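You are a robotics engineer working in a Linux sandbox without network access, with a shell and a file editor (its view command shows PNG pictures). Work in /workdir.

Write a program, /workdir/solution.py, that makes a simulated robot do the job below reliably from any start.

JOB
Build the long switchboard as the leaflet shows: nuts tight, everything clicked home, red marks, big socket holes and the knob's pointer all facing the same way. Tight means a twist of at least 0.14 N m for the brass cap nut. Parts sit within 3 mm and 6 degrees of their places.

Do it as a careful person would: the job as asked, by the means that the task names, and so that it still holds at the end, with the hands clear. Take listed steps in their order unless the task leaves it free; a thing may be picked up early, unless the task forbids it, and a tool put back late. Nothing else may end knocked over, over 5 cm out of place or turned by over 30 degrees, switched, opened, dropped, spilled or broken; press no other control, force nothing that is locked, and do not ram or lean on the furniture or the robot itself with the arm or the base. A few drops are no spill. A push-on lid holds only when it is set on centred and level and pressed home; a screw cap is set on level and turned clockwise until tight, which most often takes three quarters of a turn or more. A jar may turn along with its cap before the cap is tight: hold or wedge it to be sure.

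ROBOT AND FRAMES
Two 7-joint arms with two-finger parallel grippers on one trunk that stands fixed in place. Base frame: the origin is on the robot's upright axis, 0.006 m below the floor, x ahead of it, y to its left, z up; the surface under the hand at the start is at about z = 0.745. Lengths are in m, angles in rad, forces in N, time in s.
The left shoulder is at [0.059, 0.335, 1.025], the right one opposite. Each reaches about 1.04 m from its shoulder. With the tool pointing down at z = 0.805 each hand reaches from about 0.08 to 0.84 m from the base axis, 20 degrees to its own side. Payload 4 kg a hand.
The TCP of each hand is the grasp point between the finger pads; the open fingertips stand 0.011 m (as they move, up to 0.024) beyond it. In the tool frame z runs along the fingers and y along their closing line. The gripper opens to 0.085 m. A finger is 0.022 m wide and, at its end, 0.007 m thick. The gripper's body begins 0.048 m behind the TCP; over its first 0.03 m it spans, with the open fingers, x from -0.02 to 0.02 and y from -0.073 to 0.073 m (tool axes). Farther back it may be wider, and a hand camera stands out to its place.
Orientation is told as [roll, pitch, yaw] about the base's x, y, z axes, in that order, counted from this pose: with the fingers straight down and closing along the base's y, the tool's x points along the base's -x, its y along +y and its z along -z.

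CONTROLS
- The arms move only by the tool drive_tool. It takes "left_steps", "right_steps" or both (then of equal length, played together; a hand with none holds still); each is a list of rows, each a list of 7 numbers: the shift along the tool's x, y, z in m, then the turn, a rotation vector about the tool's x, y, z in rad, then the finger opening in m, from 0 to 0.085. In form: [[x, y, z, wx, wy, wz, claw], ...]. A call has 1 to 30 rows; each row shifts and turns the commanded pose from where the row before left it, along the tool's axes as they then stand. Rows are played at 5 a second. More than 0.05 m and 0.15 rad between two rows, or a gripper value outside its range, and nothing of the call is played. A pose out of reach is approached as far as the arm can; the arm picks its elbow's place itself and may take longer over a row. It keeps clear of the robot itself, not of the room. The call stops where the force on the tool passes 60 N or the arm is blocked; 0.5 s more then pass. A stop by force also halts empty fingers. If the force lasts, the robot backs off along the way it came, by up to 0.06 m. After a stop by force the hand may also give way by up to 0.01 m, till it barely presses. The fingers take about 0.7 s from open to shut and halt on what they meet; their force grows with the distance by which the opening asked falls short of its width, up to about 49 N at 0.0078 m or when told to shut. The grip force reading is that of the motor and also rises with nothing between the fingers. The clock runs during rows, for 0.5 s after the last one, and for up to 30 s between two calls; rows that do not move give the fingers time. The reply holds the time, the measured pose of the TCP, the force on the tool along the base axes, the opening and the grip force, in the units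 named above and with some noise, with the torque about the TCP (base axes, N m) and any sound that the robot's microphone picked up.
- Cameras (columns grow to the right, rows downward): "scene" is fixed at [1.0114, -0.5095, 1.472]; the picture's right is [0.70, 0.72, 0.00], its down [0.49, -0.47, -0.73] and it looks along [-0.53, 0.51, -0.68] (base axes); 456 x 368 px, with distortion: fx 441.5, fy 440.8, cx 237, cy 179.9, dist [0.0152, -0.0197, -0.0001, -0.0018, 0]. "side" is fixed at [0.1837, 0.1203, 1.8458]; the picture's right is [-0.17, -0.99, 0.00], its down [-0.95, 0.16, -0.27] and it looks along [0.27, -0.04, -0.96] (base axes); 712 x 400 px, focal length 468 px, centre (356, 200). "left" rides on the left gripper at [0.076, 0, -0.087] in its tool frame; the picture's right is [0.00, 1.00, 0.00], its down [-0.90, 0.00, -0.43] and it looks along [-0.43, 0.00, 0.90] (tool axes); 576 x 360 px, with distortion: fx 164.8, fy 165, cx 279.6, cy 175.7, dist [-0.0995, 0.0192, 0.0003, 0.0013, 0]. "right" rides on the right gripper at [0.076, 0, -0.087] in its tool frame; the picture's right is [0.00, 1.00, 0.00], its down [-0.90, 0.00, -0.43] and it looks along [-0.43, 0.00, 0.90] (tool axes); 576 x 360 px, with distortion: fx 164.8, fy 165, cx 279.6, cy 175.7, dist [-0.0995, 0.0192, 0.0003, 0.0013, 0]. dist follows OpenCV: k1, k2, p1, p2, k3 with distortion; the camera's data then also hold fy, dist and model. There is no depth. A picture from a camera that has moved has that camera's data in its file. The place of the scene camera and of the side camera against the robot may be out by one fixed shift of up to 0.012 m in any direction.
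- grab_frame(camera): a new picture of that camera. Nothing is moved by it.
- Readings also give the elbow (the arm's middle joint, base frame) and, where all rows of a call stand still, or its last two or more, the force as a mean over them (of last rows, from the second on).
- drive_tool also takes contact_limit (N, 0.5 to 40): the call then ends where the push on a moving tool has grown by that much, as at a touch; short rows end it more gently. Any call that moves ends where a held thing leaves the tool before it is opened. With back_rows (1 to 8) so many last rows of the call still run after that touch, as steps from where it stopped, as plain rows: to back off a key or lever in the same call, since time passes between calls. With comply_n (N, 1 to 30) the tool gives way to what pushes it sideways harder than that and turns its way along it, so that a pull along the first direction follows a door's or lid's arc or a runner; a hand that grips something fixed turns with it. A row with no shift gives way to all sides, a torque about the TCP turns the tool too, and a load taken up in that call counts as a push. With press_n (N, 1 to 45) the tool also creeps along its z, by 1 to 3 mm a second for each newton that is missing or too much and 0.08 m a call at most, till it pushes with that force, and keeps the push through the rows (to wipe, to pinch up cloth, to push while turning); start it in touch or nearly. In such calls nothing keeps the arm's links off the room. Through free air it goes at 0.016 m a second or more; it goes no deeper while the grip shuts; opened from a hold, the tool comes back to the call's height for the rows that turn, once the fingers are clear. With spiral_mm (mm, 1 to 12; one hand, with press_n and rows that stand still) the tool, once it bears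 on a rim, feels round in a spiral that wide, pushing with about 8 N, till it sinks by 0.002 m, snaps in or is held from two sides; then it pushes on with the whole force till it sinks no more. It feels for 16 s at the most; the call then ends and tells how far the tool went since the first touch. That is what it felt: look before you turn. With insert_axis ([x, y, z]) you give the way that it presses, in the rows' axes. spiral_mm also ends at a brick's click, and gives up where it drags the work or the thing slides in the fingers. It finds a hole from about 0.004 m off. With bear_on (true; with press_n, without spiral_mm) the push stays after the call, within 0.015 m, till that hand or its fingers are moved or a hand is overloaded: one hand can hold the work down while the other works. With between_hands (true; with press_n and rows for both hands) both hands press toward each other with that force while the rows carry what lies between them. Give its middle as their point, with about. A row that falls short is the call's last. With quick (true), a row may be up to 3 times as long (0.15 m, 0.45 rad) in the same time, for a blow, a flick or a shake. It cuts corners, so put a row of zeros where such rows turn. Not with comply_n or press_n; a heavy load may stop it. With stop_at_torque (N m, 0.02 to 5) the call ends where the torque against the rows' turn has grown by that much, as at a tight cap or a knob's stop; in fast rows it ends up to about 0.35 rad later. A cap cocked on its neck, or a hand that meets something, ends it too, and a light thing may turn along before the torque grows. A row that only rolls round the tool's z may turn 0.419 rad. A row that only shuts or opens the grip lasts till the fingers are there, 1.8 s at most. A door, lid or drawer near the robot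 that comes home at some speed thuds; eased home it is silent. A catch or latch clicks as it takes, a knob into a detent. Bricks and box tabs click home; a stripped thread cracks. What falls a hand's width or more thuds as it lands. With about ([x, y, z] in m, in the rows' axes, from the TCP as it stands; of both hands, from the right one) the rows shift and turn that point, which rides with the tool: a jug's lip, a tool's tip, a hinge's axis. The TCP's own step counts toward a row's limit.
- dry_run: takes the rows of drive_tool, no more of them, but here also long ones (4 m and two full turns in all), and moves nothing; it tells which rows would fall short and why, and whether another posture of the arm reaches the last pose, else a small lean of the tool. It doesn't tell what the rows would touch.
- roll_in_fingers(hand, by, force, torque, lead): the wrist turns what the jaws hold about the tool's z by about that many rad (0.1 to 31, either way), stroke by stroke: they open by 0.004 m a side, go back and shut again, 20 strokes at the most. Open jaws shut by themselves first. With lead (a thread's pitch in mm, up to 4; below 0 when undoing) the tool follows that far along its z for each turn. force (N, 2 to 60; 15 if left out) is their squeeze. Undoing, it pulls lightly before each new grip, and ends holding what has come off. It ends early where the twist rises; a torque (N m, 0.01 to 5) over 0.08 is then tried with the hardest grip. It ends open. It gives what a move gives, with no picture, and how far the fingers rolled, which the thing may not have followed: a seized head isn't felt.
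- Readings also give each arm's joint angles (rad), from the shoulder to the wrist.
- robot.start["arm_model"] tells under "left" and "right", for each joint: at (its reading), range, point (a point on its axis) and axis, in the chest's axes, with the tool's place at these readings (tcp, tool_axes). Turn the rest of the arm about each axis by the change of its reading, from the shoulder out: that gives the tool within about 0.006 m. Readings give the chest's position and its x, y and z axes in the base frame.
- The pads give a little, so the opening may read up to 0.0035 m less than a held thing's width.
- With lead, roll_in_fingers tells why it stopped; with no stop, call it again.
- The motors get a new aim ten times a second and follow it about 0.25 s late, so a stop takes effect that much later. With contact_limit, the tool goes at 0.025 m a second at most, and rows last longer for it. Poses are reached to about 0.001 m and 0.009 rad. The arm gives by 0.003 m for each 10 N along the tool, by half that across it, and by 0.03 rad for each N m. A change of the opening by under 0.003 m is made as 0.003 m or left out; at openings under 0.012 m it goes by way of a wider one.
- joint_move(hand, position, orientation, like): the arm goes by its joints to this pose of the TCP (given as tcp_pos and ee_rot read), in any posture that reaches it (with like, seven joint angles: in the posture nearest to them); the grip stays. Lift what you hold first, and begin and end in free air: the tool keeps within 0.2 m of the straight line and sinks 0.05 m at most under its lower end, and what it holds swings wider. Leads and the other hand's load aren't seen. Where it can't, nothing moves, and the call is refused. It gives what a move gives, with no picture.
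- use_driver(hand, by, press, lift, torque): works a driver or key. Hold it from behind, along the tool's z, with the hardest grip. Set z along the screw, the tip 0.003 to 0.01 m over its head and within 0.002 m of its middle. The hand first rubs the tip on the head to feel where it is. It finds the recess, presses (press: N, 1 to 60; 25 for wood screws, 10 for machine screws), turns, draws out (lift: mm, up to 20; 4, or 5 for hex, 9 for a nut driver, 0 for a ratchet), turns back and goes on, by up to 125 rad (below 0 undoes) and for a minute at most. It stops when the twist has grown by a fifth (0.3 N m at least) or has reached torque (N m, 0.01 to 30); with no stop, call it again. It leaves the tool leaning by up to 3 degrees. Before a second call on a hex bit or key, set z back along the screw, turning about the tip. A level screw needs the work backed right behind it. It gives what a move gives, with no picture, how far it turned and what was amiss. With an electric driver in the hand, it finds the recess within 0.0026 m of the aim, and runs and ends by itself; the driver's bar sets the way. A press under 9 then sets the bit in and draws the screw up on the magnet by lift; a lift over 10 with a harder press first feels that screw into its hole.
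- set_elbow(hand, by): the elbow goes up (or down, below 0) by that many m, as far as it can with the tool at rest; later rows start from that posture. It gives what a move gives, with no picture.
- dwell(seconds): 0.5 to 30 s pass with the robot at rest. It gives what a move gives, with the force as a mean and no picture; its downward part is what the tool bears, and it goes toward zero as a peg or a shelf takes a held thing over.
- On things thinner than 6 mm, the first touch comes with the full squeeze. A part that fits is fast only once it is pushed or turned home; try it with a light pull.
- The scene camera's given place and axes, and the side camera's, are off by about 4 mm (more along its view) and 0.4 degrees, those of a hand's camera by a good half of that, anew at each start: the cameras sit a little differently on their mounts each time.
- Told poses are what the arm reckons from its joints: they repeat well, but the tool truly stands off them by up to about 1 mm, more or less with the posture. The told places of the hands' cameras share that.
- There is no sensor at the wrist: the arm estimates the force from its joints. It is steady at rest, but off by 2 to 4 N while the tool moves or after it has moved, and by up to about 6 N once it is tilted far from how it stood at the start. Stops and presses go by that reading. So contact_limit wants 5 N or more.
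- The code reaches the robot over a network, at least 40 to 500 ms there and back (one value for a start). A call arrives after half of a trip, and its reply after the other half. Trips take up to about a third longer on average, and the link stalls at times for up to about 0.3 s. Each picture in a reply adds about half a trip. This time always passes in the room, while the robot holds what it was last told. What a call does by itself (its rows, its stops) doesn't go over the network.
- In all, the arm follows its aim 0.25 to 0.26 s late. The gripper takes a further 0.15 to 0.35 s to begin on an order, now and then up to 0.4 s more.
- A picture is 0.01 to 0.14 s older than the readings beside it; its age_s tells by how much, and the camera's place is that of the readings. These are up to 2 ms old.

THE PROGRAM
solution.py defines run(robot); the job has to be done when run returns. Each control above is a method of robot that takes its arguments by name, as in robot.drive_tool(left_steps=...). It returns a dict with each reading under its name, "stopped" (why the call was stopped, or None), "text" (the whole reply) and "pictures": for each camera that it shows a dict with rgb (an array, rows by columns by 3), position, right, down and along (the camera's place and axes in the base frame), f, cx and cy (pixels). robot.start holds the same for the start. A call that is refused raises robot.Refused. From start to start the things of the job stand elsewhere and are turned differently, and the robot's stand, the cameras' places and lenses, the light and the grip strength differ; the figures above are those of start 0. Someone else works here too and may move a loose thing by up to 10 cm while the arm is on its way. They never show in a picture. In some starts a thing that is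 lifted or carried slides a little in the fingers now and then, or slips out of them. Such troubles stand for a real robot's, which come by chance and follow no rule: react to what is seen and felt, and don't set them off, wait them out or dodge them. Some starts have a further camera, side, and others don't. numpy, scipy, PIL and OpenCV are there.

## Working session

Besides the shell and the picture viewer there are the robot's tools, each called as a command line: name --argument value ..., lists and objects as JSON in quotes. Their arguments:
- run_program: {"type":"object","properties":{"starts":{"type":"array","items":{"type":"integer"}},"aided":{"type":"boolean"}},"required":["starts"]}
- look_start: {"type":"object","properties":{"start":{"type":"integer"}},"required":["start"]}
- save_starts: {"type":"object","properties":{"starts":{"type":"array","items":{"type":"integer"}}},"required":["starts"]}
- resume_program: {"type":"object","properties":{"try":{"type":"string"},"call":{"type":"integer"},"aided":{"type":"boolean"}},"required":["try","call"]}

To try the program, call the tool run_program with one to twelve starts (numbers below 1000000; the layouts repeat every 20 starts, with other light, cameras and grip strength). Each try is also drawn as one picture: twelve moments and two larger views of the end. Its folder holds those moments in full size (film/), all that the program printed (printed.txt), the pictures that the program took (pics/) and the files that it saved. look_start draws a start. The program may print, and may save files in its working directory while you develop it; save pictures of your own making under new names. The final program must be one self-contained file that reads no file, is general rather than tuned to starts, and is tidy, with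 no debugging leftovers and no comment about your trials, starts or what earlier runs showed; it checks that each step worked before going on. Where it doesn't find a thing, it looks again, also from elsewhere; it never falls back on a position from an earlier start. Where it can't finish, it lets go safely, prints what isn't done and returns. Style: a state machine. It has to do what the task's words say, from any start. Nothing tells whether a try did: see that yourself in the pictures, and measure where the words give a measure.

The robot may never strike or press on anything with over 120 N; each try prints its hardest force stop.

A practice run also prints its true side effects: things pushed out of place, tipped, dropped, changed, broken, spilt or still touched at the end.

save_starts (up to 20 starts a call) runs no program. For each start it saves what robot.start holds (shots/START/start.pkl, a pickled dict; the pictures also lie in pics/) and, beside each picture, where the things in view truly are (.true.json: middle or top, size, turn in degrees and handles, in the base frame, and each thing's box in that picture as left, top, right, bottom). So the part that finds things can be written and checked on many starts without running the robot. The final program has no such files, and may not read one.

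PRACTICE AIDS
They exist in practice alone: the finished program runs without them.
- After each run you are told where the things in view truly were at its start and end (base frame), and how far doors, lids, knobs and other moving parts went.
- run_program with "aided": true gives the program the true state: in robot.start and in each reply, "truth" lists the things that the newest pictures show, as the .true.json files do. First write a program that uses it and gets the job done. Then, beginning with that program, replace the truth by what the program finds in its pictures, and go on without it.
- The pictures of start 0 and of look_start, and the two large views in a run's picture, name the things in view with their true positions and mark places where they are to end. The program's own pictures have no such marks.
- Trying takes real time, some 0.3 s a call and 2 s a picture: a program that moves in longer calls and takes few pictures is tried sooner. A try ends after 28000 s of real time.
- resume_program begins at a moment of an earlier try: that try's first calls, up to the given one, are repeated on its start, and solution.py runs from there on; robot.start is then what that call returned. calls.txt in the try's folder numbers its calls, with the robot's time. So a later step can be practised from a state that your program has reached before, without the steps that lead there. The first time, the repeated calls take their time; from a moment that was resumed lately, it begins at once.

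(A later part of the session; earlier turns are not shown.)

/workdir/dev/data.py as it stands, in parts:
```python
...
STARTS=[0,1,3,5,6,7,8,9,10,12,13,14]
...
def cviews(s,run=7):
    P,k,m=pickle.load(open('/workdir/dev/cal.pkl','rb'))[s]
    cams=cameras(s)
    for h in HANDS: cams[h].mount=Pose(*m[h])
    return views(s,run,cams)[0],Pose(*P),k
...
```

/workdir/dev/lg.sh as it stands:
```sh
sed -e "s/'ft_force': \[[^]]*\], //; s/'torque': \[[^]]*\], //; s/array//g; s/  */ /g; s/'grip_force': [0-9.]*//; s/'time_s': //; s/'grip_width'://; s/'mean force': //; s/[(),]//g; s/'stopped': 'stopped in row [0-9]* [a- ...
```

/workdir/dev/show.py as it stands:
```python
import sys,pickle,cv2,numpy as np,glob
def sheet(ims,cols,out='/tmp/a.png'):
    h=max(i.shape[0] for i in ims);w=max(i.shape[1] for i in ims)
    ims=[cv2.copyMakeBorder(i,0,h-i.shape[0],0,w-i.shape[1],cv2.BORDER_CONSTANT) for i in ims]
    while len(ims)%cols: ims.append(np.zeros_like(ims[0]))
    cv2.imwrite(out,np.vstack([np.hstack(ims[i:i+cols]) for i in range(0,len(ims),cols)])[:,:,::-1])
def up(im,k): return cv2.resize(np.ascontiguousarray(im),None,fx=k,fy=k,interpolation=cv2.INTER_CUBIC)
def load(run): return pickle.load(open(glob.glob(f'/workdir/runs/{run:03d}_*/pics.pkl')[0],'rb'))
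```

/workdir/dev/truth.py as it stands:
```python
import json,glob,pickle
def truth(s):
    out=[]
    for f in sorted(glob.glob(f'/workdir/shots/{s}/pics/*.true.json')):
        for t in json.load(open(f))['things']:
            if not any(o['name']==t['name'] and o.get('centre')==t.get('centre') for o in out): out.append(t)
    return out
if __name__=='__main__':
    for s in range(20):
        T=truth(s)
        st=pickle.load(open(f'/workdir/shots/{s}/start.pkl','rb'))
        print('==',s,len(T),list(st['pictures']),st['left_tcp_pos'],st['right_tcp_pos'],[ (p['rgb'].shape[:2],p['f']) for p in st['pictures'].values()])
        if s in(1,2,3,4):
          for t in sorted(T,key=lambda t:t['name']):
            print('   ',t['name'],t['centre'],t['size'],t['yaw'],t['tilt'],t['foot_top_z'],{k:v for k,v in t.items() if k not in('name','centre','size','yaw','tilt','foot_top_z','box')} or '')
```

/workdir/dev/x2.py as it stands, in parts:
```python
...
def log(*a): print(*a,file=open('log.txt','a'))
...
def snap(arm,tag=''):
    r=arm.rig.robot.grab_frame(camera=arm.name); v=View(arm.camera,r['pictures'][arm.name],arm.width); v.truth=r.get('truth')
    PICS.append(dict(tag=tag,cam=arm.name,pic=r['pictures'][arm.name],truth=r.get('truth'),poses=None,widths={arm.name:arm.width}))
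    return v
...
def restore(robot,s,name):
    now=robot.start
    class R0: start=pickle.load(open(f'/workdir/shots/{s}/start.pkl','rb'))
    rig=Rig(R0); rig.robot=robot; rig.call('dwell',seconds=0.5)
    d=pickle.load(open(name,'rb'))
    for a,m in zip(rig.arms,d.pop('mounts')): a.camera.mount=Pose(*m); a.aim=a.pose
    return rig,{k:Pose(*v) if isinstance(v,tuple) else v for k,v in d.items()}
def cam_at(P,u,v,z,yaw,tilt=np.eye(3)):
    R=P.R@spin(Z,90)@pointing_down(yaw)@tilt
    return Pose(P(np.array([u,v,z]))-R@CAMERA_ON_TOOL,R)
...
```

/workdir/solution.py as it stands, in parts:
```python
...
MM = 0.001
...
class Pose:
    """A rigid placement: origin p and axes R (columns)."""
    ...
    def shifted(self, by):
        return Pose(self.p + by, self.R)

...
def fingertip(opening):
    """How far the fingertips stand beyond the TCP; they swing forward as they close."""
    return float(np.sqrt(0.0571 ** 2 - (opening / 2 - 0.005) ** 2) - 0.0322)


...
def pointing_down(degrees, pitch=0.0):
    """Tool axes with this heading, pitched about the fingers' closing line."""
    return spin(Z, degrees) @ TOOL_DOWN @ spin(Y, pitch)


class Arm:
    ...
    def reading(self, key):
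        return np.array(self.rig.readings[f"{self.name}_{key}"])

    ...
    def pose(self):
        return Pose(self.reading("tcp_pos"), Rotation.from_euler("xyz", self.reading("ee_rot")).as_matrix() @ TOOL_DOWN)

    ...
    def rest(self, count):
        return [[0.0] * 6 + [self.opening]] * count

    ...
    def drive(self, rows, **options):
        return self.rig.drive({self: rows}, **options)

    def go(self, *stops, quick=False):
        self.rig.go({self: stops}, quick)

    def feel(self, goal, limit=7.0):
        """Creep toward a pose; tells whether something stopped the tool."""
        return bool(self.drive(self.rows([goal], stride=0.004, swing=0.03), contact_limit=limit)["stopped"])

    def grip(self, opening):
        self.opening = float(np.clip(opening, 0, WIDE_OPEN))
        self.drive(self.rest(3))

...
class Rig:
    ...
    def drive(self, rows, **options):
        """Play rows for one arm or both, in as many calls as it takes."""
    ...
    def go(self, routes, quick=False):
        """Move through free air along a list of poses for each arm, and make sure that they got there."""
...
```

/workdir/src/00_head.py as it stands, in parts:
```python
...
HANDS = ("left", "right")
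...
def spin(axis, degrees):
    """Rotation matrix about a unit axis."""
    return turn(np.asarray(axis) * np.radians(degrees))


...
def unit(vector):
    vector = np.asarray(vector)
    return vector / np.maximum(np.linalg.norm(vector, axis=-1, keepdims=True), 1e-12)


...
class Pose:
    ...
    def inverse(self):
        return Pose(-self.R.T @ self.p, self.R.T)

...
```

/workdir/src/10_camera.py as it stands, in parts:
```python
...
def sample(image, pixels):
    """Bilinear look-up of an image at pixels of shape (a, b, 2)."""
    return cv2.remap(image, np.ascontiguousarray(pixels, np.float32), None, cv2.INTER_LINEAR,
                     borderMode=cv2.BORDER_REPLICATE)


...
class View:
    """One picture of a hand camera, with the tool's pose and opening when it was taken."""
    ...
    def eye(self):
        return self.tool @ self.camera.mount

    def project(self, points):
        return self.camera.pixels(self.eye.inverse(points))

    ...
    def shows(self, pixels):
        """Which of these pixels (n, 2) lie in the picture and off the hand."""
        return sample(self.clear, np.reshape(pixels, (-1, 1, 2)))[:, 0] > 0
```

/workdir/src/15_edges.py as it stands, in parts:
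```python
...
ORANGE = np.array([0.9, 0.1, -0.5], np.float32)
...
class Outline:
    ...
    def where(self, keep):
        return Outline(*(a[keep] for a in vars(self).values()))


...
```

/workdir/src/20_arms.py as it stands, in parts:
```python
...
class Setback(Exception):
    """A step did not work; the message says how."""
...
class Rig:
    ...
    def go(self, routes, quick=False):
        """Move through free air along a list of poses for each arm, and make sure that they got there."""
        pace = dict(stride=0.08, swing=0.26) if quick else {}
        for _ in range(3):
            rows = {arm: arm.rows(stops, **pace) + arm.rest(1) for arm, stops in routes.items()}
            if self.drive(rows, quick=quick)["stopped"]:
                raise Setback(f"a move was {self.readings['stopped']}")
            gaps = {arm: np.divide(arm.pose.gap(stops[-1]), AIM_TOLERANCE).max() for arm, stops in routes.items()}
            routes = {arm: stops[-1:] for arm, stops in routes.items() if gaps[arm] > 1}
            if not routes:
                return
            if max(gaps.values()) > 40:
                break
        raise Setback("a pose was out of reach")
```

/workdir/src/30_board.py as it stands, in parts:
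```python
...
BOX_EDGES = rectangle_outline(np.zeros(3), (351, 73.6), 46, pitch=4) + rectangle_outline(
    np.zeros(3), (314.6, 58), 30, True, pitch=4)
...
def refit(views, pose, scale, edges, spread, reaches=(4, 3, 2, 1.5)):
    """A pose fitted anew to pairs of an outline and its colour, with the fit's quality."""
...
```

View /tmp/a.png

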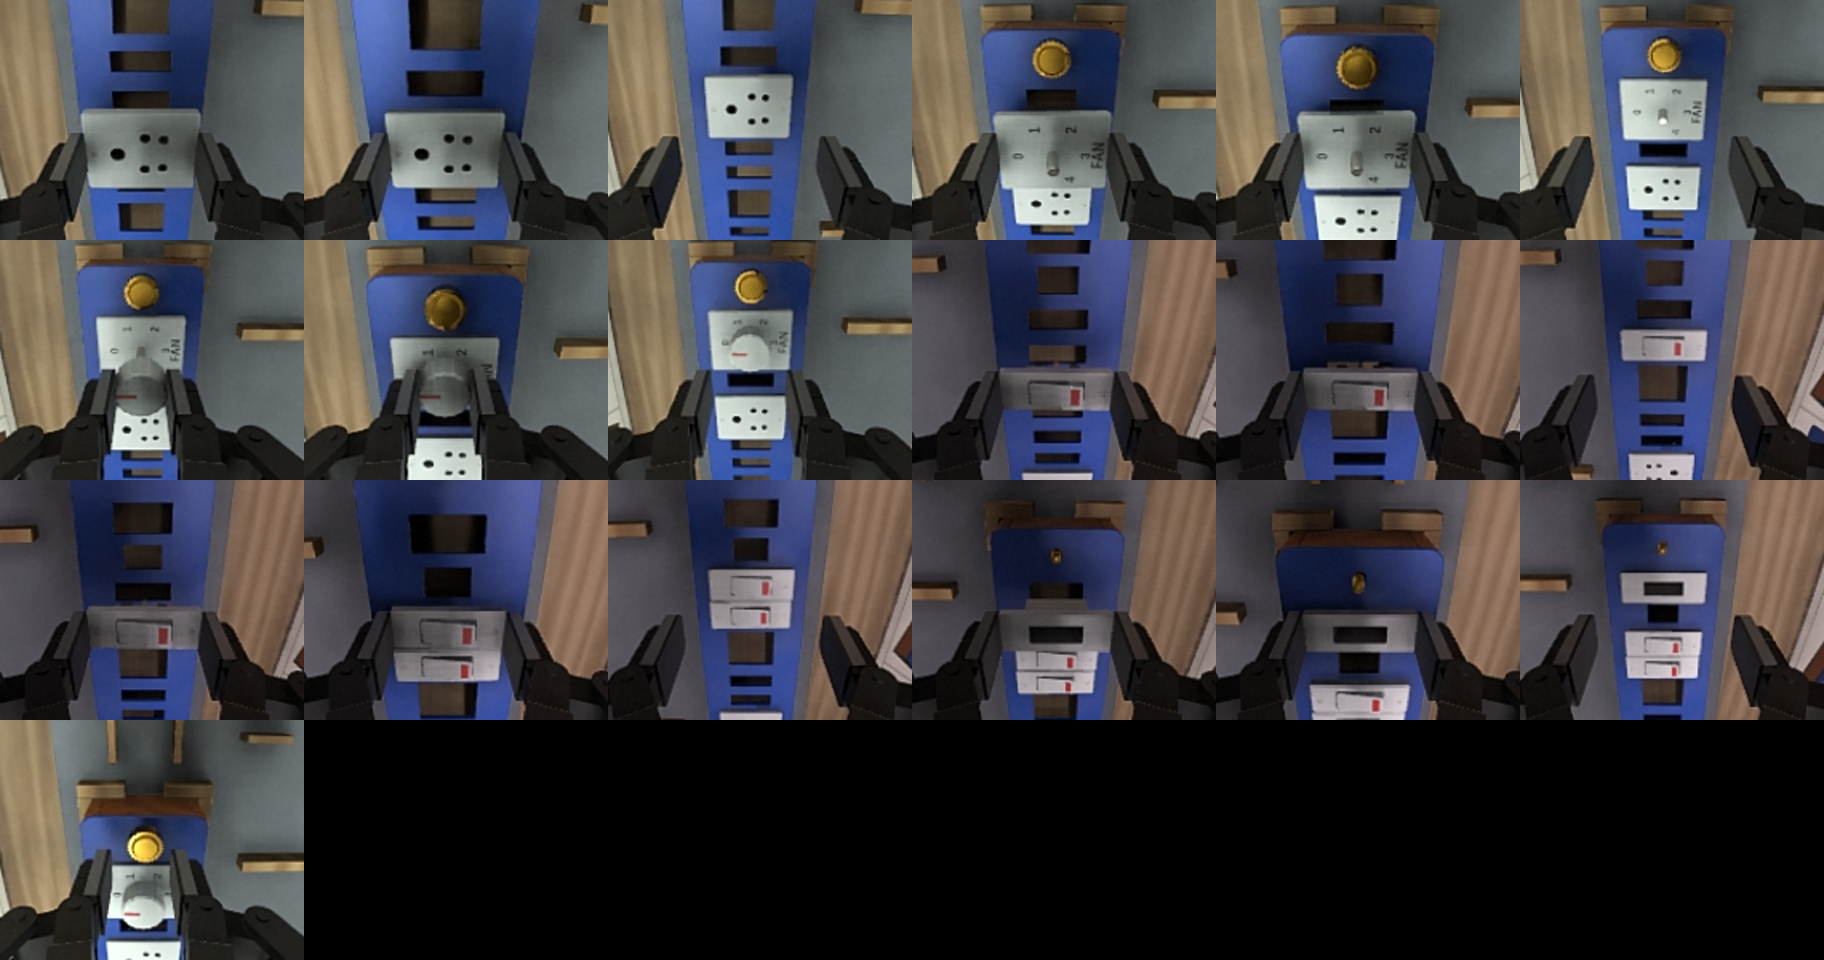

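```bash
cd /workdir && grep -A3 "press_n': 44" runs/014_start2/calls.log | sed "s/  */ /g; s/'mean force.*//; s/'torque.*//" | tail -25
```

```text
--
drive r 5 {'press_n': 44} [ 563.3 -153.3 822.6] err [-0.3 -0.3 1.6 -0. -0. -0.2] {'time_s': 345.6, 'ft_force': [-13.9, -4.7, 43.3], 
drive r 3 {} [ 563.5 -153.4 822.7] err [ 0.1 -0.2 -0.1 -0.1 0.1 -0.1] {'time_s': 348.1, 'ft_force': [-0.4, 0.0, -0.8], 
drive r 3 {} [ 562.7 -153.4 847.6] err [ 0.1 1.1 25.1 0. -0.1 0.5] {'time_s': 349.4, 'ft_force': [-0.5, 1.9, 0.5], 
drive r 2 {} [ 563.9 -153.6 873. ] err [ 0.2 -0.4 -0.3 0.2 0.3 -0.3] {'time_s': 350.5, 'ft_force': [0.2, -0.5, -1.9], 
--
drive r 5 {'press_n': 44} [ 564.2 -149.9 831.9] err [-0.1 -0.1 0.1 -0.1 -0. -0. ] {'time_s': 374.7, 'ft_force': [-12.9, -4.5, 45.3], 
drive r 3 {} [ 564.2 -150.1 832.4] err [ 0.1 -0.1 -0.4 -0.3 -0.1 0. ] {'time_s': 377.2, 'ft_force': [-0.1, 0.0, 0.4], 
drive r 3 {} [ 564.5 -151.1 856.5] err [ 1.1 -0.1 25.9 -0.3 -0. -0. ] {'time_s': 378.5, 'ft_force': [-1.3, 1.0, 0.0], 
drive r 2 {} [ 564.5 -150.8 881.8] err [ 0.7 -0.2 0.6 0. -0.1 0. ] {'time_s': 379.6, 'ft_force': [0.8, 1.1, -2.4], 
--
drive l 5 {'press_n': 44} [548.6 43. 823.2] err [-0.7 1.2 1.4 1.2 -0. 0.1] {'time_s': 412.5, 'ft_force': [-6.7, 3.6, 43.5], 
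drive l 3 {} [548.9 42.8 824.5] err [-0.2 0.3 -1.3 0.1 -0. 0. ] {'time_s': 415.2, 'ft_force': [1.4, -0.2, 0.4], 
drive l 3 {} [547.2 43.7 849. ] err [ 1.4 -1.7 25.5 -1.2 0.1 0. ] {'time_s': 416.6, 'ft_force': [1.3, -1.7, 0.6], 
drive l 2 {} [548.7 42. 874.1] err [-0.8 -0.3 0.4 -0. -0. -0. ] {'time_s': 417.8, 'ft_force': [0.0, -0.3, 1.4], 
--
drive l 5 {'press_n': 44} [548. 64.3 823.1] err [ 0.1 0.6 1.1 0.1 -0.2 0.1] {'time_s': 441.4, 'ft_force': [-11.0, 6.8, 44.4], 
drive l 3 {} [548.5 64.4 824.6] err [ 0.1 1.1 -0.4 0.1 -0.2 0.1] {'time_s': 444.0, 'ft_force': [1.0, -0.7, 0.5], 
drive l 3 {} [547.9 63.7 847.9] err [-0.6 -0.6 26.7 0. -0. -0. ] {'time_s': 445.3, 'ft_force': [0.9, -0.6, -0.4], 
drive l 2 {} [548.6 64.2 874.9] err [-0.2 0.1 -0.3 -0.1 0. -0. ] {'time_s': 446.4, 'ft_force': [0.8, -0.6, 0.2], 
--
drive l 5 {'press_n': 44} [545.2 111.6 823.2] err [-0.2 0.3 0.5 0.1 -0.4 0.1] {'time_s': 471.0, 'ft_force': [-14.6, 3.2, 44.7], 
drive l 3 {} [545.1 112. 823.7] err [ 0.2 0.2 0. 0.1 -0.4 0.1] {'time_s': 473.6, 'ft_force': [-0.1, -2.1, 0.6], 
drive l 3 {} [545.8 112.2 848.9] err [ 0.3 0.7 24.8 0. -0. -0. ] {'time_s': 474.9, 'ft_force': [-0.7, -1.1, 0.7], 
drive l 2 {} [545.1 111.9 873.8] err [-0.1 -0. -0.1 -0. 0. -0. ] {'time_s': 475.9, 'ft_force': [-0.5, -0.9, 1.4], 
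```

```bash
cd /workdir && cat > dev/e9.py <<'E'
def main(robot):
    rig,d=restore(robot,2,'/workdir/runs/014_start2/state.pkl'); L,R_=rig.arms; k=d['k']; W=d['W']; P=d['P']
    def tr(name,near):
        t=min((t for t in rig.readings['truth'] if name in t['name']),key=lambda t:np.linalg.norm(np.array(t['centre'])-near),default=None)
        return t and (t['foot_top_z'],t['yaw'],t['tilt'])
    def st(a,tag,name,T): log(tag,'%.1f'%((a.pose.p[2]-fingertip(a.width)-W.p[2])*1e3),a.reading('ft_force')[2],a.width,rig.readings.get('heard',''),tr(name,T.p))
    def pull(a,name,u,z,w,hy):
        T=W@Pose([u*MM*k,0,z*MM+fingertip(w)],pointing_down(hy)); a.opening=w+.012
        a.go(T.shifted(Z*.04)); snap(a); a.feel(T); a.grip(0)
        for i in range(3): a.drive([[0,0,-.001,0,0,0,0]]+a.rest(2)); st(a,'pull '+name,name,T)
        a.drive([[0,0,.003,0,0,0,0]]); a.grip(w+.012); a.go(T.shifted(Z*.04))
    def push(a,name,u,z,w,hy):
        T=W@Pose([u*MM*k,0,z*MM+fingertip(w)],pointing_down(hy)); a.grip(w)
        a.go(T.shifted(Z*.03)); snap(a); a.feel(T.shifted(-Z*.005))
        for f in (8,16,24,32,40,45): a.drive(a.rest(5),press_n=f); st(a,'push %s %d'%(name,f),name,T)
        for i in range(3): a.drive([[0,0,-.002,0,0,0,w]]); st(a,'up2',name,T)
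        a.go(T.shifted(Z*.04))
    pull(R_,'knob',123.75,11,.026,180); push(R_,'knob',123.75,22,0.004,180); pull(R_,'knob',123.75,11,.026,180)
    R_.go(cam_at(P,.4,0,.25,180),quick=True)
    pull(L,'switch',-90,.5,.056,0); push(L,'switch',-67.5,5,.036,0); pull(L,'holder',-135,0.5,.056,0); push(L,'holder',-135,5,.036,0); pull(L,'holder',-135,0.5,.056,0)
    L.go(cam_at(P,-.4,0,.25,180),quick=True)
    R_.opening=.085;R_.go(cam_at(P,.17,-.09,.13,90),quick=True); snap(R_)
E
cat src/*.py dev/x2.py dev/e9.py > solution.py
```

```text
(no output)
```

resume_program --try "014_start2" --call 250 --aided true

```text
start 2: the program ran to its end; ended at 560 s after 25 calls; force stops 0; side effects: none; picture: runs/015_start2/film.png
truly, at the start (base frame, m): long cover plate middle [0.442, -0.035, 0.77], turned -86.0 degrees; brass cap nut middle [0.669, -0.278, 0.749], turned 149.0 degrees; brass cap nut middle [0.669, -0.341, 0.749], turned -121.0 degrees; clip-in socket middle [0.571, -0.26, 0.767], turned -86.0 degrees; clip-in socket middle [0.629, -0.436, 0.766], turned 166.0 degrees; clip-in switch middle [0.523, 0.366, 0.768], turned -86.0 degrees; clip-in switch middle [0.625, 0.254, 0.754], turned 82.0 degrees; clip-in switch middle [0.531, 0.257, 0.768], turned -86.0 degrees; clip-in switch middle [0.611, 0.32, 0.754], turned 108.0 degrees; clip-in switch middle [0.508, 0.434, 0.754], turned -12.0 degrees; fuse holder middle [0.347, 0.34, 0.765], turned -65.0 degrees; pilot lamp module middle [0.365, 0.268, 0.766], turned 164.0 degrees; fan speed module middle [0.524, -0.417, 0.771], turned -108.0 degrees; fuse carrier middle [0.359, -0.189, 0.749], turned -79.0 degrees; fan speed knob middle [0.483, -0.318, 0.762], turned -9.0 degrees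; long varnished back box middle [0.553, -0.026, 0.784], turned -86.0 degrees
truly, at the end (base frame, m): long cover plate middle [0.556, -0.025, 0.802], turned -86.0 degrees; brass cap nut middle [0.568, -0.19, 0.81], turned -90.0 degrees; brass cap nut middle [0.669, -0.341, 0.749], turned -121.0 degrees; clip-in socket middle [0.56, -0.082, 0.798], turned -86.0 degrees; clip-in socket middle [0.631, -0.436, 0.766], turned 166.0 degrees; clip-in switch middle [0.549, 0.067, 0.801], turned -86.0 degrees; clip-in switch middle [0.625, 0.254, 0.754], turned 82.0 degrees; clip-in switch middle [0.55, 0.044, 0.801], turned -85.0 degrees; clip-in switch middle [0.612, 0.32, 0.754], turned 108.0 degrees; clip-in switch middle [0.508, 0.434, 0.754], turned -12.0 degrees; fuse holder middle [0.545, 0.113, 0.799], turned -86.0 degrees; pilot lamp module middle [0.366, 0.268, 0.766], turned 164.0 degrees; fan speed module middle [0.565, -0.15, 0.804], turned -86.0 degrees; fuse carrier middle [0.359, -0.189, 0.749], turned -79.0 degrees; fan speed knob middle [0.565, -0.15, 0.817], turned -100.0 degrees; long varnished back box middle [0.555, -0.025, 0.784], turned -86.0 degrees
```

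```bash
cd /workdir && sh dev/lg.sh runs/015_start2/log.txt; tail -1 runs/015_start2/calls.txt | cut -c1-200; cd dev; python -c "
from show import *
P=load(15); sheet([P[-1]['pic']['rgb']],1)"
```

```text
pull knob 11.9 -2.8 0.0255 [0.811 0.827] -99.0 0
pull knob 12.7 -2.7 0.0255 [0.812 0.828] -99.0 0
pull knob 13.9 -1.6 0.0255 [0.813 0.829] -99.0 0
push knob 8 19.2 8.2 0.0 [0.81 0.826] -100.0 0
push knob 16 19.0 15.4 0.0 [0.81 0.826] -100.0 1
push knob 24 18.7 23.5 0.0 [0.81 0.827] -100.0 2
push knob 32 18.0 32.2 0.0 snap [0.809 0.826] -100.0 2
push knob 40 17.9 40.7 0.0 [0.809 0.826] -100.0 2
push knob 45 17.9 45.7 0.0 [0.809 0.826] -100.0 2
up2 17.9 44.3 0.0 [0.809 0.826] -100.0 2
up2 17.9 40.9 0.0 [0.809 0.826] -100.0 2
up2 18.0 37.6 0.0 [0.809 0.826] -100.0 2
Traceback most recent call last:
 File "solution.py" line 580 in run
 try: mainrobot
 ~~~~^^^^^^^
 File "solution.py" line 612 in main
 pullR_'knob'123.7511.026180; pushR_'knob'123.75220.004180; pullR_'knob'123.7511.026180
 ~~~~^^^^^^^^^^^^^^^^^^^^^^^^^^^^^^^
 File "solution.py" line 611 in push
 a.goT.shiftedZ*.04
 ~~~~^^^^^^^^^^^^^^^^^^
 File "solution.py" line 420 in go
 self.rig.go{self: stops} quick
 ~~~~~~~~~~~^^^^^^^^^^^^^^^^^^^^^^
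 File "solution.py" line 468 in go
 raise Setbackf"a move was {self.readings['stopped']}"
<run_path>.Setback: a move was stopped in row 2 right hand: the held thing left the tool; the commanded pose is now the measured one

275 560.1 s drive_tool
```

View /tmp/a.png

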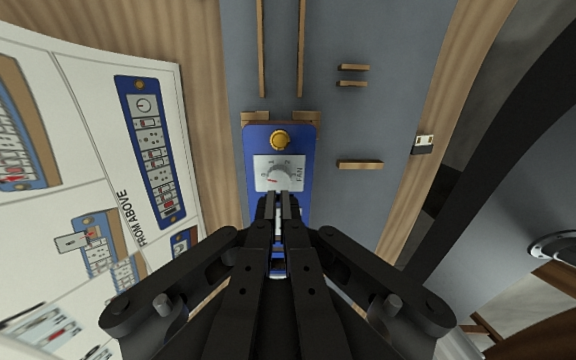

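```bash
cd /workdir
python - <<'E'
p='src/20_arms.py'; s=open(p).read()
s=s.replace('''            if self.drive(rows, quick=quick)["stopped"]:
                raise Setback(f"a move was {self.readings['stopped']}")
''','''            stopped = self.drive(rows, quick=quick)["stopped"]
            if stopped and "left the tool" not in stopped:
                raise Setback(f"a move was {stopped}")
''')
open(p,'w').write(s)
p='dev/e9.py'; s=open(p).read()
s=s.replace("pull(R_,'knob',123.75,11,.026,180); push(R_,'knob',123.75,22,0.004,180);","push(R_,'knob',123.75,22,0.0,180);")
s=s.replace("        for i in range(3): a.drive([[0,0,-.002,0,0,0,w]]); st(a,'up2',name,T)\n","").replace("[[0,0,-.001,0,0,0,0]]","[[0,0,-.0013,0,0,0,0]]").replace("[[0,0,.003,0,0,0,0]]","[[0,0,.004,0,0,0,0]]")
open(p,'w').write(s)
E
cat src/*.py dev/x2.py dev/e9.py > solution.py
```

```text
(no output)
```

resume_program --try "014_start2" --call 250 --aided true

```text
start 2: the program ran to its end; ended at 652 s after 83 calls; force stops 0; side effects: none; picture: runs/016_start2/film.png
truly, at the start (base frame, m): long cover plate middle [0.442, -0.035, 0.77], turned -86.0 degrees; brass cap nut middle [0.669, -0.278, 0.749], turned 149.0 degrees; brass cap nut middle [0.669, -0.341, 0.749], turned -121.0 degrees; clip-in socket middle [0.571, -0.26, 0.767], turned -86.0 degrees; clip-in socket middle [0.629, -0.436, 0.766], turned 166.0 degrees; clip-in switch middle [0.523, 0.366, 0.768], turned -86.0 degrees; clip-in switch middle [0.625, 0.254, 0.754], turned 82.0 degrees; clip-in switch middle [0.531, 0.257, 0.768], turned -86.0 degrees; clip-in switch middle [0.611, 0.32, 0.754], turned 108.0 degrees; clip-in switch middle [0.508, 0.434, 0.754], turned -12.0 degrees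; fuse holder middle [0.347, 0.34, 0.765], turned -65.0 degrees; pilot lamp module middle [0.365, 0.268, 0.766], turned 164.0 degrees; fan speed module middle [0.524, -0.417, 0.771], turned -108.0 degrees; fuse carrier middle [0.359, -0.189, 0.749], turned -79.0 degrees; fan speed knob middle [0.483, -0.318, 0.762], turned -9.0 degrees; long varnished back box middle [0.553, -0.026, 0.784], turned -86.0 degrees
truly, at the end (base frame, m): long cover plate middle [0.556, -0.026, 0.802], turned -86.0 degrees; brass cap nut middle [0.568, -0.191, 0.81], turned -90.0 degrees; brass cap nut middle [0.669, -0.341, 0.749], turned -121.0 degrees; clip-in socket middle [0.56, -0.083, 0.798], turned -86.0 degrees; clip-in socket middle [0.631, -0.436, 0.766], turned 166.0 degrees; clip-in switch middle [0.549, 0.066, 0.801], turned -86.0 degrees; clip-in switch middle [0.625, 0.254, 0.754], turned 82.0 degrees; clip-in switch middle [0.551, 0.043, 0.799], turned -85.0 degrees; clip-in switch middle [0.612, 0.32, 0.754], turned 108.0 degrees; clip-in switch middle [0.508, 0.434, 0.754], turned -12.0 degrees; fuse holder middle [0.545, 0.111, 0.798], turned -86.0 degrees; pilot lamp module middle [0.366, 0.268, 0.766], turned 164.0 degrees; fan speed module middle [0.566, -0.151, 0.804], turned -86.0 degrees; fuse carrier middle [0.359, -0.189, 0.749], turned -79.0 degrees; fan speed knob middle [0.566, -0.151, 0.817], turned -98.0 degrees; switchboard kit board middle [0.493, -0.031, 0.757], turned -86.0 degrees
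```

```bash
cd /workdir && sh dev/lg.sh runs/016_start2/log.txt; tail -1 runs/016_start2/calls.txt | cut -c1-200; cd dev; python -c "
from show import *
P=load(16); sheet([P[-1]['pic']['rgb']],1)"
```

```text
push knob 8 19.2 8.6 0.0 [0.81 0.827] -98.0 0
push knob 16 19.0 17.1 0.0 [0.81 0.827] -98.0 1
push knob 24 17.8 24.1 0.0 snap [0.809 0.826] -98.0 2
push knob 32 17.7 32.5 0.0 [0.809 0.826] -98.0 2
push knob 40 17.5 40.7 0.0 [0.809 0.826] -98.0 2
push knob 45 17.5 45.6 0.0 [0.809 0.826] -98.0 2
pull knob 11.8 -4.2 0.0255 [0.809 0.825] -98.0 0
pull knob 13.1 -5.3 0.0255 [0.811 0.827] -98.0 0
pull knob 14.6 -5.4 0.0255 [0.812 0.828] -98.0 0
pull switch 1.6 -0.6 0.0555 [0.79 0.814] -86.0 0
pull switch 2.6 -0.4 0.0555 [0.791 0.815] -86.0 0
pull switch 3.8 -0.1 0.0555 [0.792 0.816] -86.0 0
push switch 8 3.4 7.4 0.0369 [0.788 0.813] -85.0 0
push switch 16 2.4 16.6 0.0346 snap [0.787 0.811] -85.0 0
push switch 24 2.6 2.9 0.0361 [0.787 0.811] -85.0 0
push switch 32 2.2 31.7 0.0361 [0.787 0.811] -85.0 0
push switch 40 2.2 41.0 0.0361 [0.787 0.811] -85.0 0
push switch 45 2.3 43.6 0.0388 [0.787 0.811] -85.0 0
pull holder 1.3 0.7 0.0559 [0.79 0.811] -86.0 0
pull holder 2.3 0.4 0.0559 [0.791 0.812] -86.0 0
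pull holder 3.5 0.5 0.0559 [0.792 0.813] -86.0 0
push holder 8 3.7 8.2 0.0365 [0.788 0.81] -86.0 0
push holder 16 3.4 16.9 0.0372 [0.788 0.81] -86.0 0
push holder 24 2.2 23.1 0.0384 snap [0.787 0.808] -86.0 0
push holder 32 2.2 32.0 0.035 [0.787 0.808] -86.0 0
push holder 40 2.2 40.5 0.035 [0.787 0.808] -86.0 0
push holder 45 2.2 45.6 0.0353 [0.787 0.808] -86.0 0
pull holder 0.2 -2.5 0.0555 [0.787 0.808] -86.0 0
pull holder 1.2 -3.6 0.0555 [0.788 0.809] -86.0 0
pull holder 2.9 -4.0 0.0555 [0.79 0.811] -86.0 0
333 651.5 s grab_frame
```

```bash
cd /workdir
cd dev && python - <<'E'
from data import *
def lab(c): c=np.log(np.array(c,float)+8); return '(%4.2f %5.2f %5.2f)'%(c[1],c[0]-c[1],c[2]-c[1])
def rel(c,w): c=np.log(np.array(c,float)+8)-np.log(np.array(w,float)+8); return '(%5.2f %5.2f %5.2f)'%(c[1],c[0]-c[1],c[2]-c[1])
ims=[]
for s in STARTS:
    V,P,k=cviews(s)
    for h in HANDS:
        W=[v for v in V if v.hand==h and v.tag!='high']
        def col(pts,n=2):
            out=[]
            for p in pts:
                c=[(np.linalg.norm(v.eye.p-p),i) for i,v in enumerate(W) if v.shows(v.project(p))[0]]
                out+=[sample(W[i].rgb,W[i].project(p)[None,None])[0,0] for d,i in sorted(c)[:n] if d<0.3]
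            return np.array(out) if out else np.full((1,3),np.nan)
        T=truth(s)
        wh=col([np.r_[t['centre'][:2],t['foot_top_z'][0]+.0205]+spin(Z,t['yaw'])@[0.005,0.02,0] for t in T if t['tilt']<5 and abs(t['size'][1]-.054)<.003])
        bo=col([P(np.array([u,v,-17])*MM*k) for u in range(-400,401,50) for v in(-62,55)])
        ta=col([P(np.array([u,v,-29])*MM*k) for u in (-470,-440,440,470) for v in range(-80,200,40)])
        w=np.median(wh,0)
        print(s,h[0],'white',w.astype(int),wh[:,1].min(),'board',rel(np.median(bo,0),w),np.percentile(bo[:,1],[5,100]).astype(int),'table',rel(np.median(ta,0),w))
    for t in truth(s):
        if 'nut' in t['name']:
            p=np.array(t['centre']); c=sorted((np.linalg.norm(v.eye.p-p),i) for i,v in enumerate(V) if v.shows(v.project(p))[0])
            for d,i in c[:4]: ims.append(up(cv2.getRectSubPix(V[i].rgb,(40,40),tuple(map(float,V[i].project(p)))),2.6))
sheet(ims,16)
E
```

```text
0 l white [247 250 237] 192 board (-0.79 -0.01  0.02) [ 79 203] table (-0.49  0.05 -0.49)
0 r white [254 253 254] 243 board (-0.78  0.09  0.06) [ 81 167] table (-0.56  0.15 -0.44)
1 l white [210 198 184] 176 board (-0.78  0.02  0.05) [ 69 221] table (-0.33  0.16 -0.30)
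1 r white [211 202 175] 201 board (-0.75  0.07  0.05) [ 74 126] table (-0.50  0.20 -0.28)
3 l white [215 210 203] 169 board (-0.81 -0.02  0.04) [ 63 144] table (-0.30  0.24 -0.34)
3 r white [187 185 195] 178 board (-0.69  0.05  0.04) [ 66 117] table (-0.43  0.24 -0.31)
5 l white [208 217 218] 161 board (-0.74 -0.02  0.04) [ 67 128] table (-0.51  0.23 -0.21)
5 r white [224 242 249] 220 board (-0.81 -0.02  0.06) [ 76 141] table (-0.57  0.17 -0.26)
6 l white [225 202 190] 138 board (-0.77  0.01  0.04) [ 57 144] table (-0.40  0.19 -0.21)
6 r white [233 226 221] 211 board (-0.84 -0.00  0.04) [ 71 128] table (-0.71  0.24 -0.18)
7 l white [197 222 208] 199 board (-0.77  0.00  0.04) [ 63 250] table (-0.39  0.33 -0.27)
7 r white [215 225 202] 175 board (-0.88 -0.01  0.06) [ 69 130] table (-0.53  0.33 -0.23)
8 l white [232 231 218] 173 board (-0.84  0.00  0.04) [ 63 173] table (-0.54  0.18 -0.40)
8 r white [172 181 184] 155 board (-0.71 -0.02  0.03) [ 53 117] table (-0.54  0.18 -0.35)
9 l white [209 206 204] 159 board (-0.74 -0.02  0.05) [ 65 124] table (-0.41  0.11 -0.42)
9 r white [206 211 210] 177 board (-0.79 -0.01  0.06) [ 70 136] table (-0.70  0.15 -0.44)
10 l white [197 190 165] 134 board (-0.69 -0.01  0.06) [ 68 128] table (-0.39  0.10 -0.46)
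10 r white [230 232 202] 214 board (-0.68  0.00  0.05) [ 79 148] table (-0.51  0.10 -0.42)
12 l white [227 213 197] 147 board (-0.84  0.05  0.04) [ 66 123] table (-0.55  0.14 -0.51)
12 r white [205 203 201] 194 board (-0.84  0.03  0.01) [ 58 188] table (-0.63  0.13 -0.44)
13 l white [180 177 182] 116 board (-0.81 -0.01  0.04) [ 50 101] table (-0.51  0.10 -0.32)
13 r white [206 223 234] 173 board (-0.85  0.04  0.05) [ 68 123] table (-0.46  0.15 -0.35)
14 l white [184 193 200] 167 board (-0.73 -0.00  0.05) [ 66 118] table (-0.44  0.17 -0.24)
14 r white [179 166 176] 118 board (-0.67 -0.00  0.05) [ 59 169] table (-0.49  0.14 -0.29)
```

View /tmp/a.png

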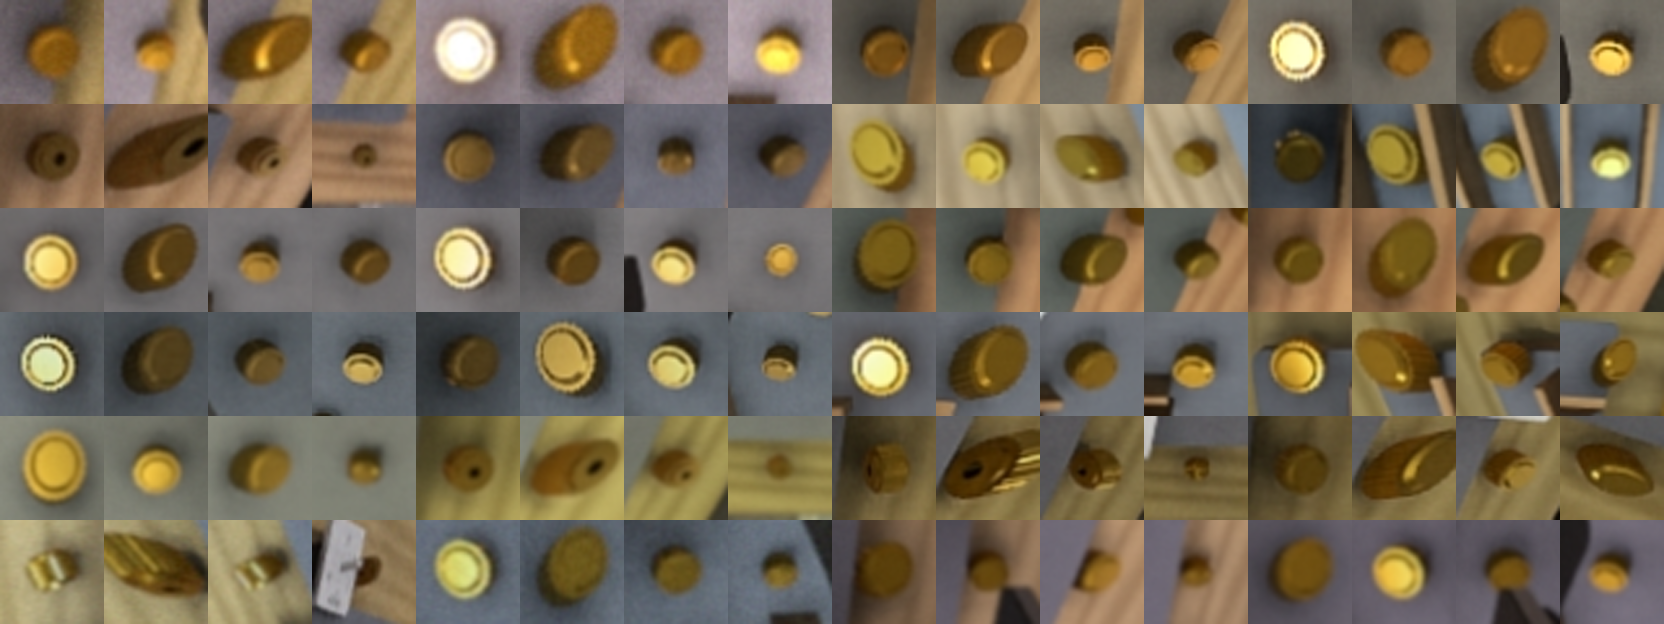

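```bash
cd /workdir/dev && cat >> data.py <<'E'
def allviews(s,run=7):
    V,P,k=cviews(s,run); st=pickle.load(open(f'/workdir/shots/{s}/start.pkl','rb'))
    for h in HANDS:
        v=View([v.camera for v in V if v.hand==h][0],st['pictures'][h],0.085); v.tag='start'; v.hand=h; V.append(v)
    B,F=refit(V[:-2],P@Pose(np.array([0,110.3,28.6])*MM*k),k,[(BOX_EDGES,ORANGE)],[.003]*3+[.001,.001,.01])
    return V,P,B,k
E
python - <<'E'
from data import *
ims=[]
for s in STARTS:
    V,P,B,k=allviews(s); print(s,(P.inverse@B).p/k*1e3,end=' ')
    xs=np.arange(-700,700,2.5);ys=np.arange(300,-330,-2.5)
    G=B(np.stack([*np.meshgrid(xs,ys),np.full((len(ys),len(xs)),-58)],-1)*MM*k); best=np.full(G.shape[:2],-9.);im=np.zeros(G.shape,np.uint8)
    for v in V:
        px=v.project(G); c=sample(v.rgb,px); y=np.log(c[...,0]+8.)-np.log(c[...,2]+8.); y=np.where((sample(v.clear,px)>0)&(unit(v.eye.p-G)[...,2]>0.5),y,-9)
        im[y>best]=c[y>best]; best=np.maximum(best,y)
    for y in (100,200,-200,-300): cv2.line(im,(0,int((300-y)/2.5)),(30,int((300-y)/2.5)),(0,255,0))
    ims.append(im)
sheet(ims,3)
E
```

```text
0 [ -0.08 109.85  28.1 ] 1 [  0.26 109.84  28.03] 3 [  0.09 110.14  27.97] 5 [  0.18 110.15  27.6 ] 6 [  0.19 110.12  27.99] 7 [ -0.49 109.84  27.95] 8 [  0.27 109.71  28.56] 9 [ -0.01 109.95  28.31] 10 [ -0.08 109.97  27.78] 12 [ -0.13 109.98  28.07] 13 [  0.13 109.98  27.87] 14 [  0.13 110.13  28.  ] 
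```

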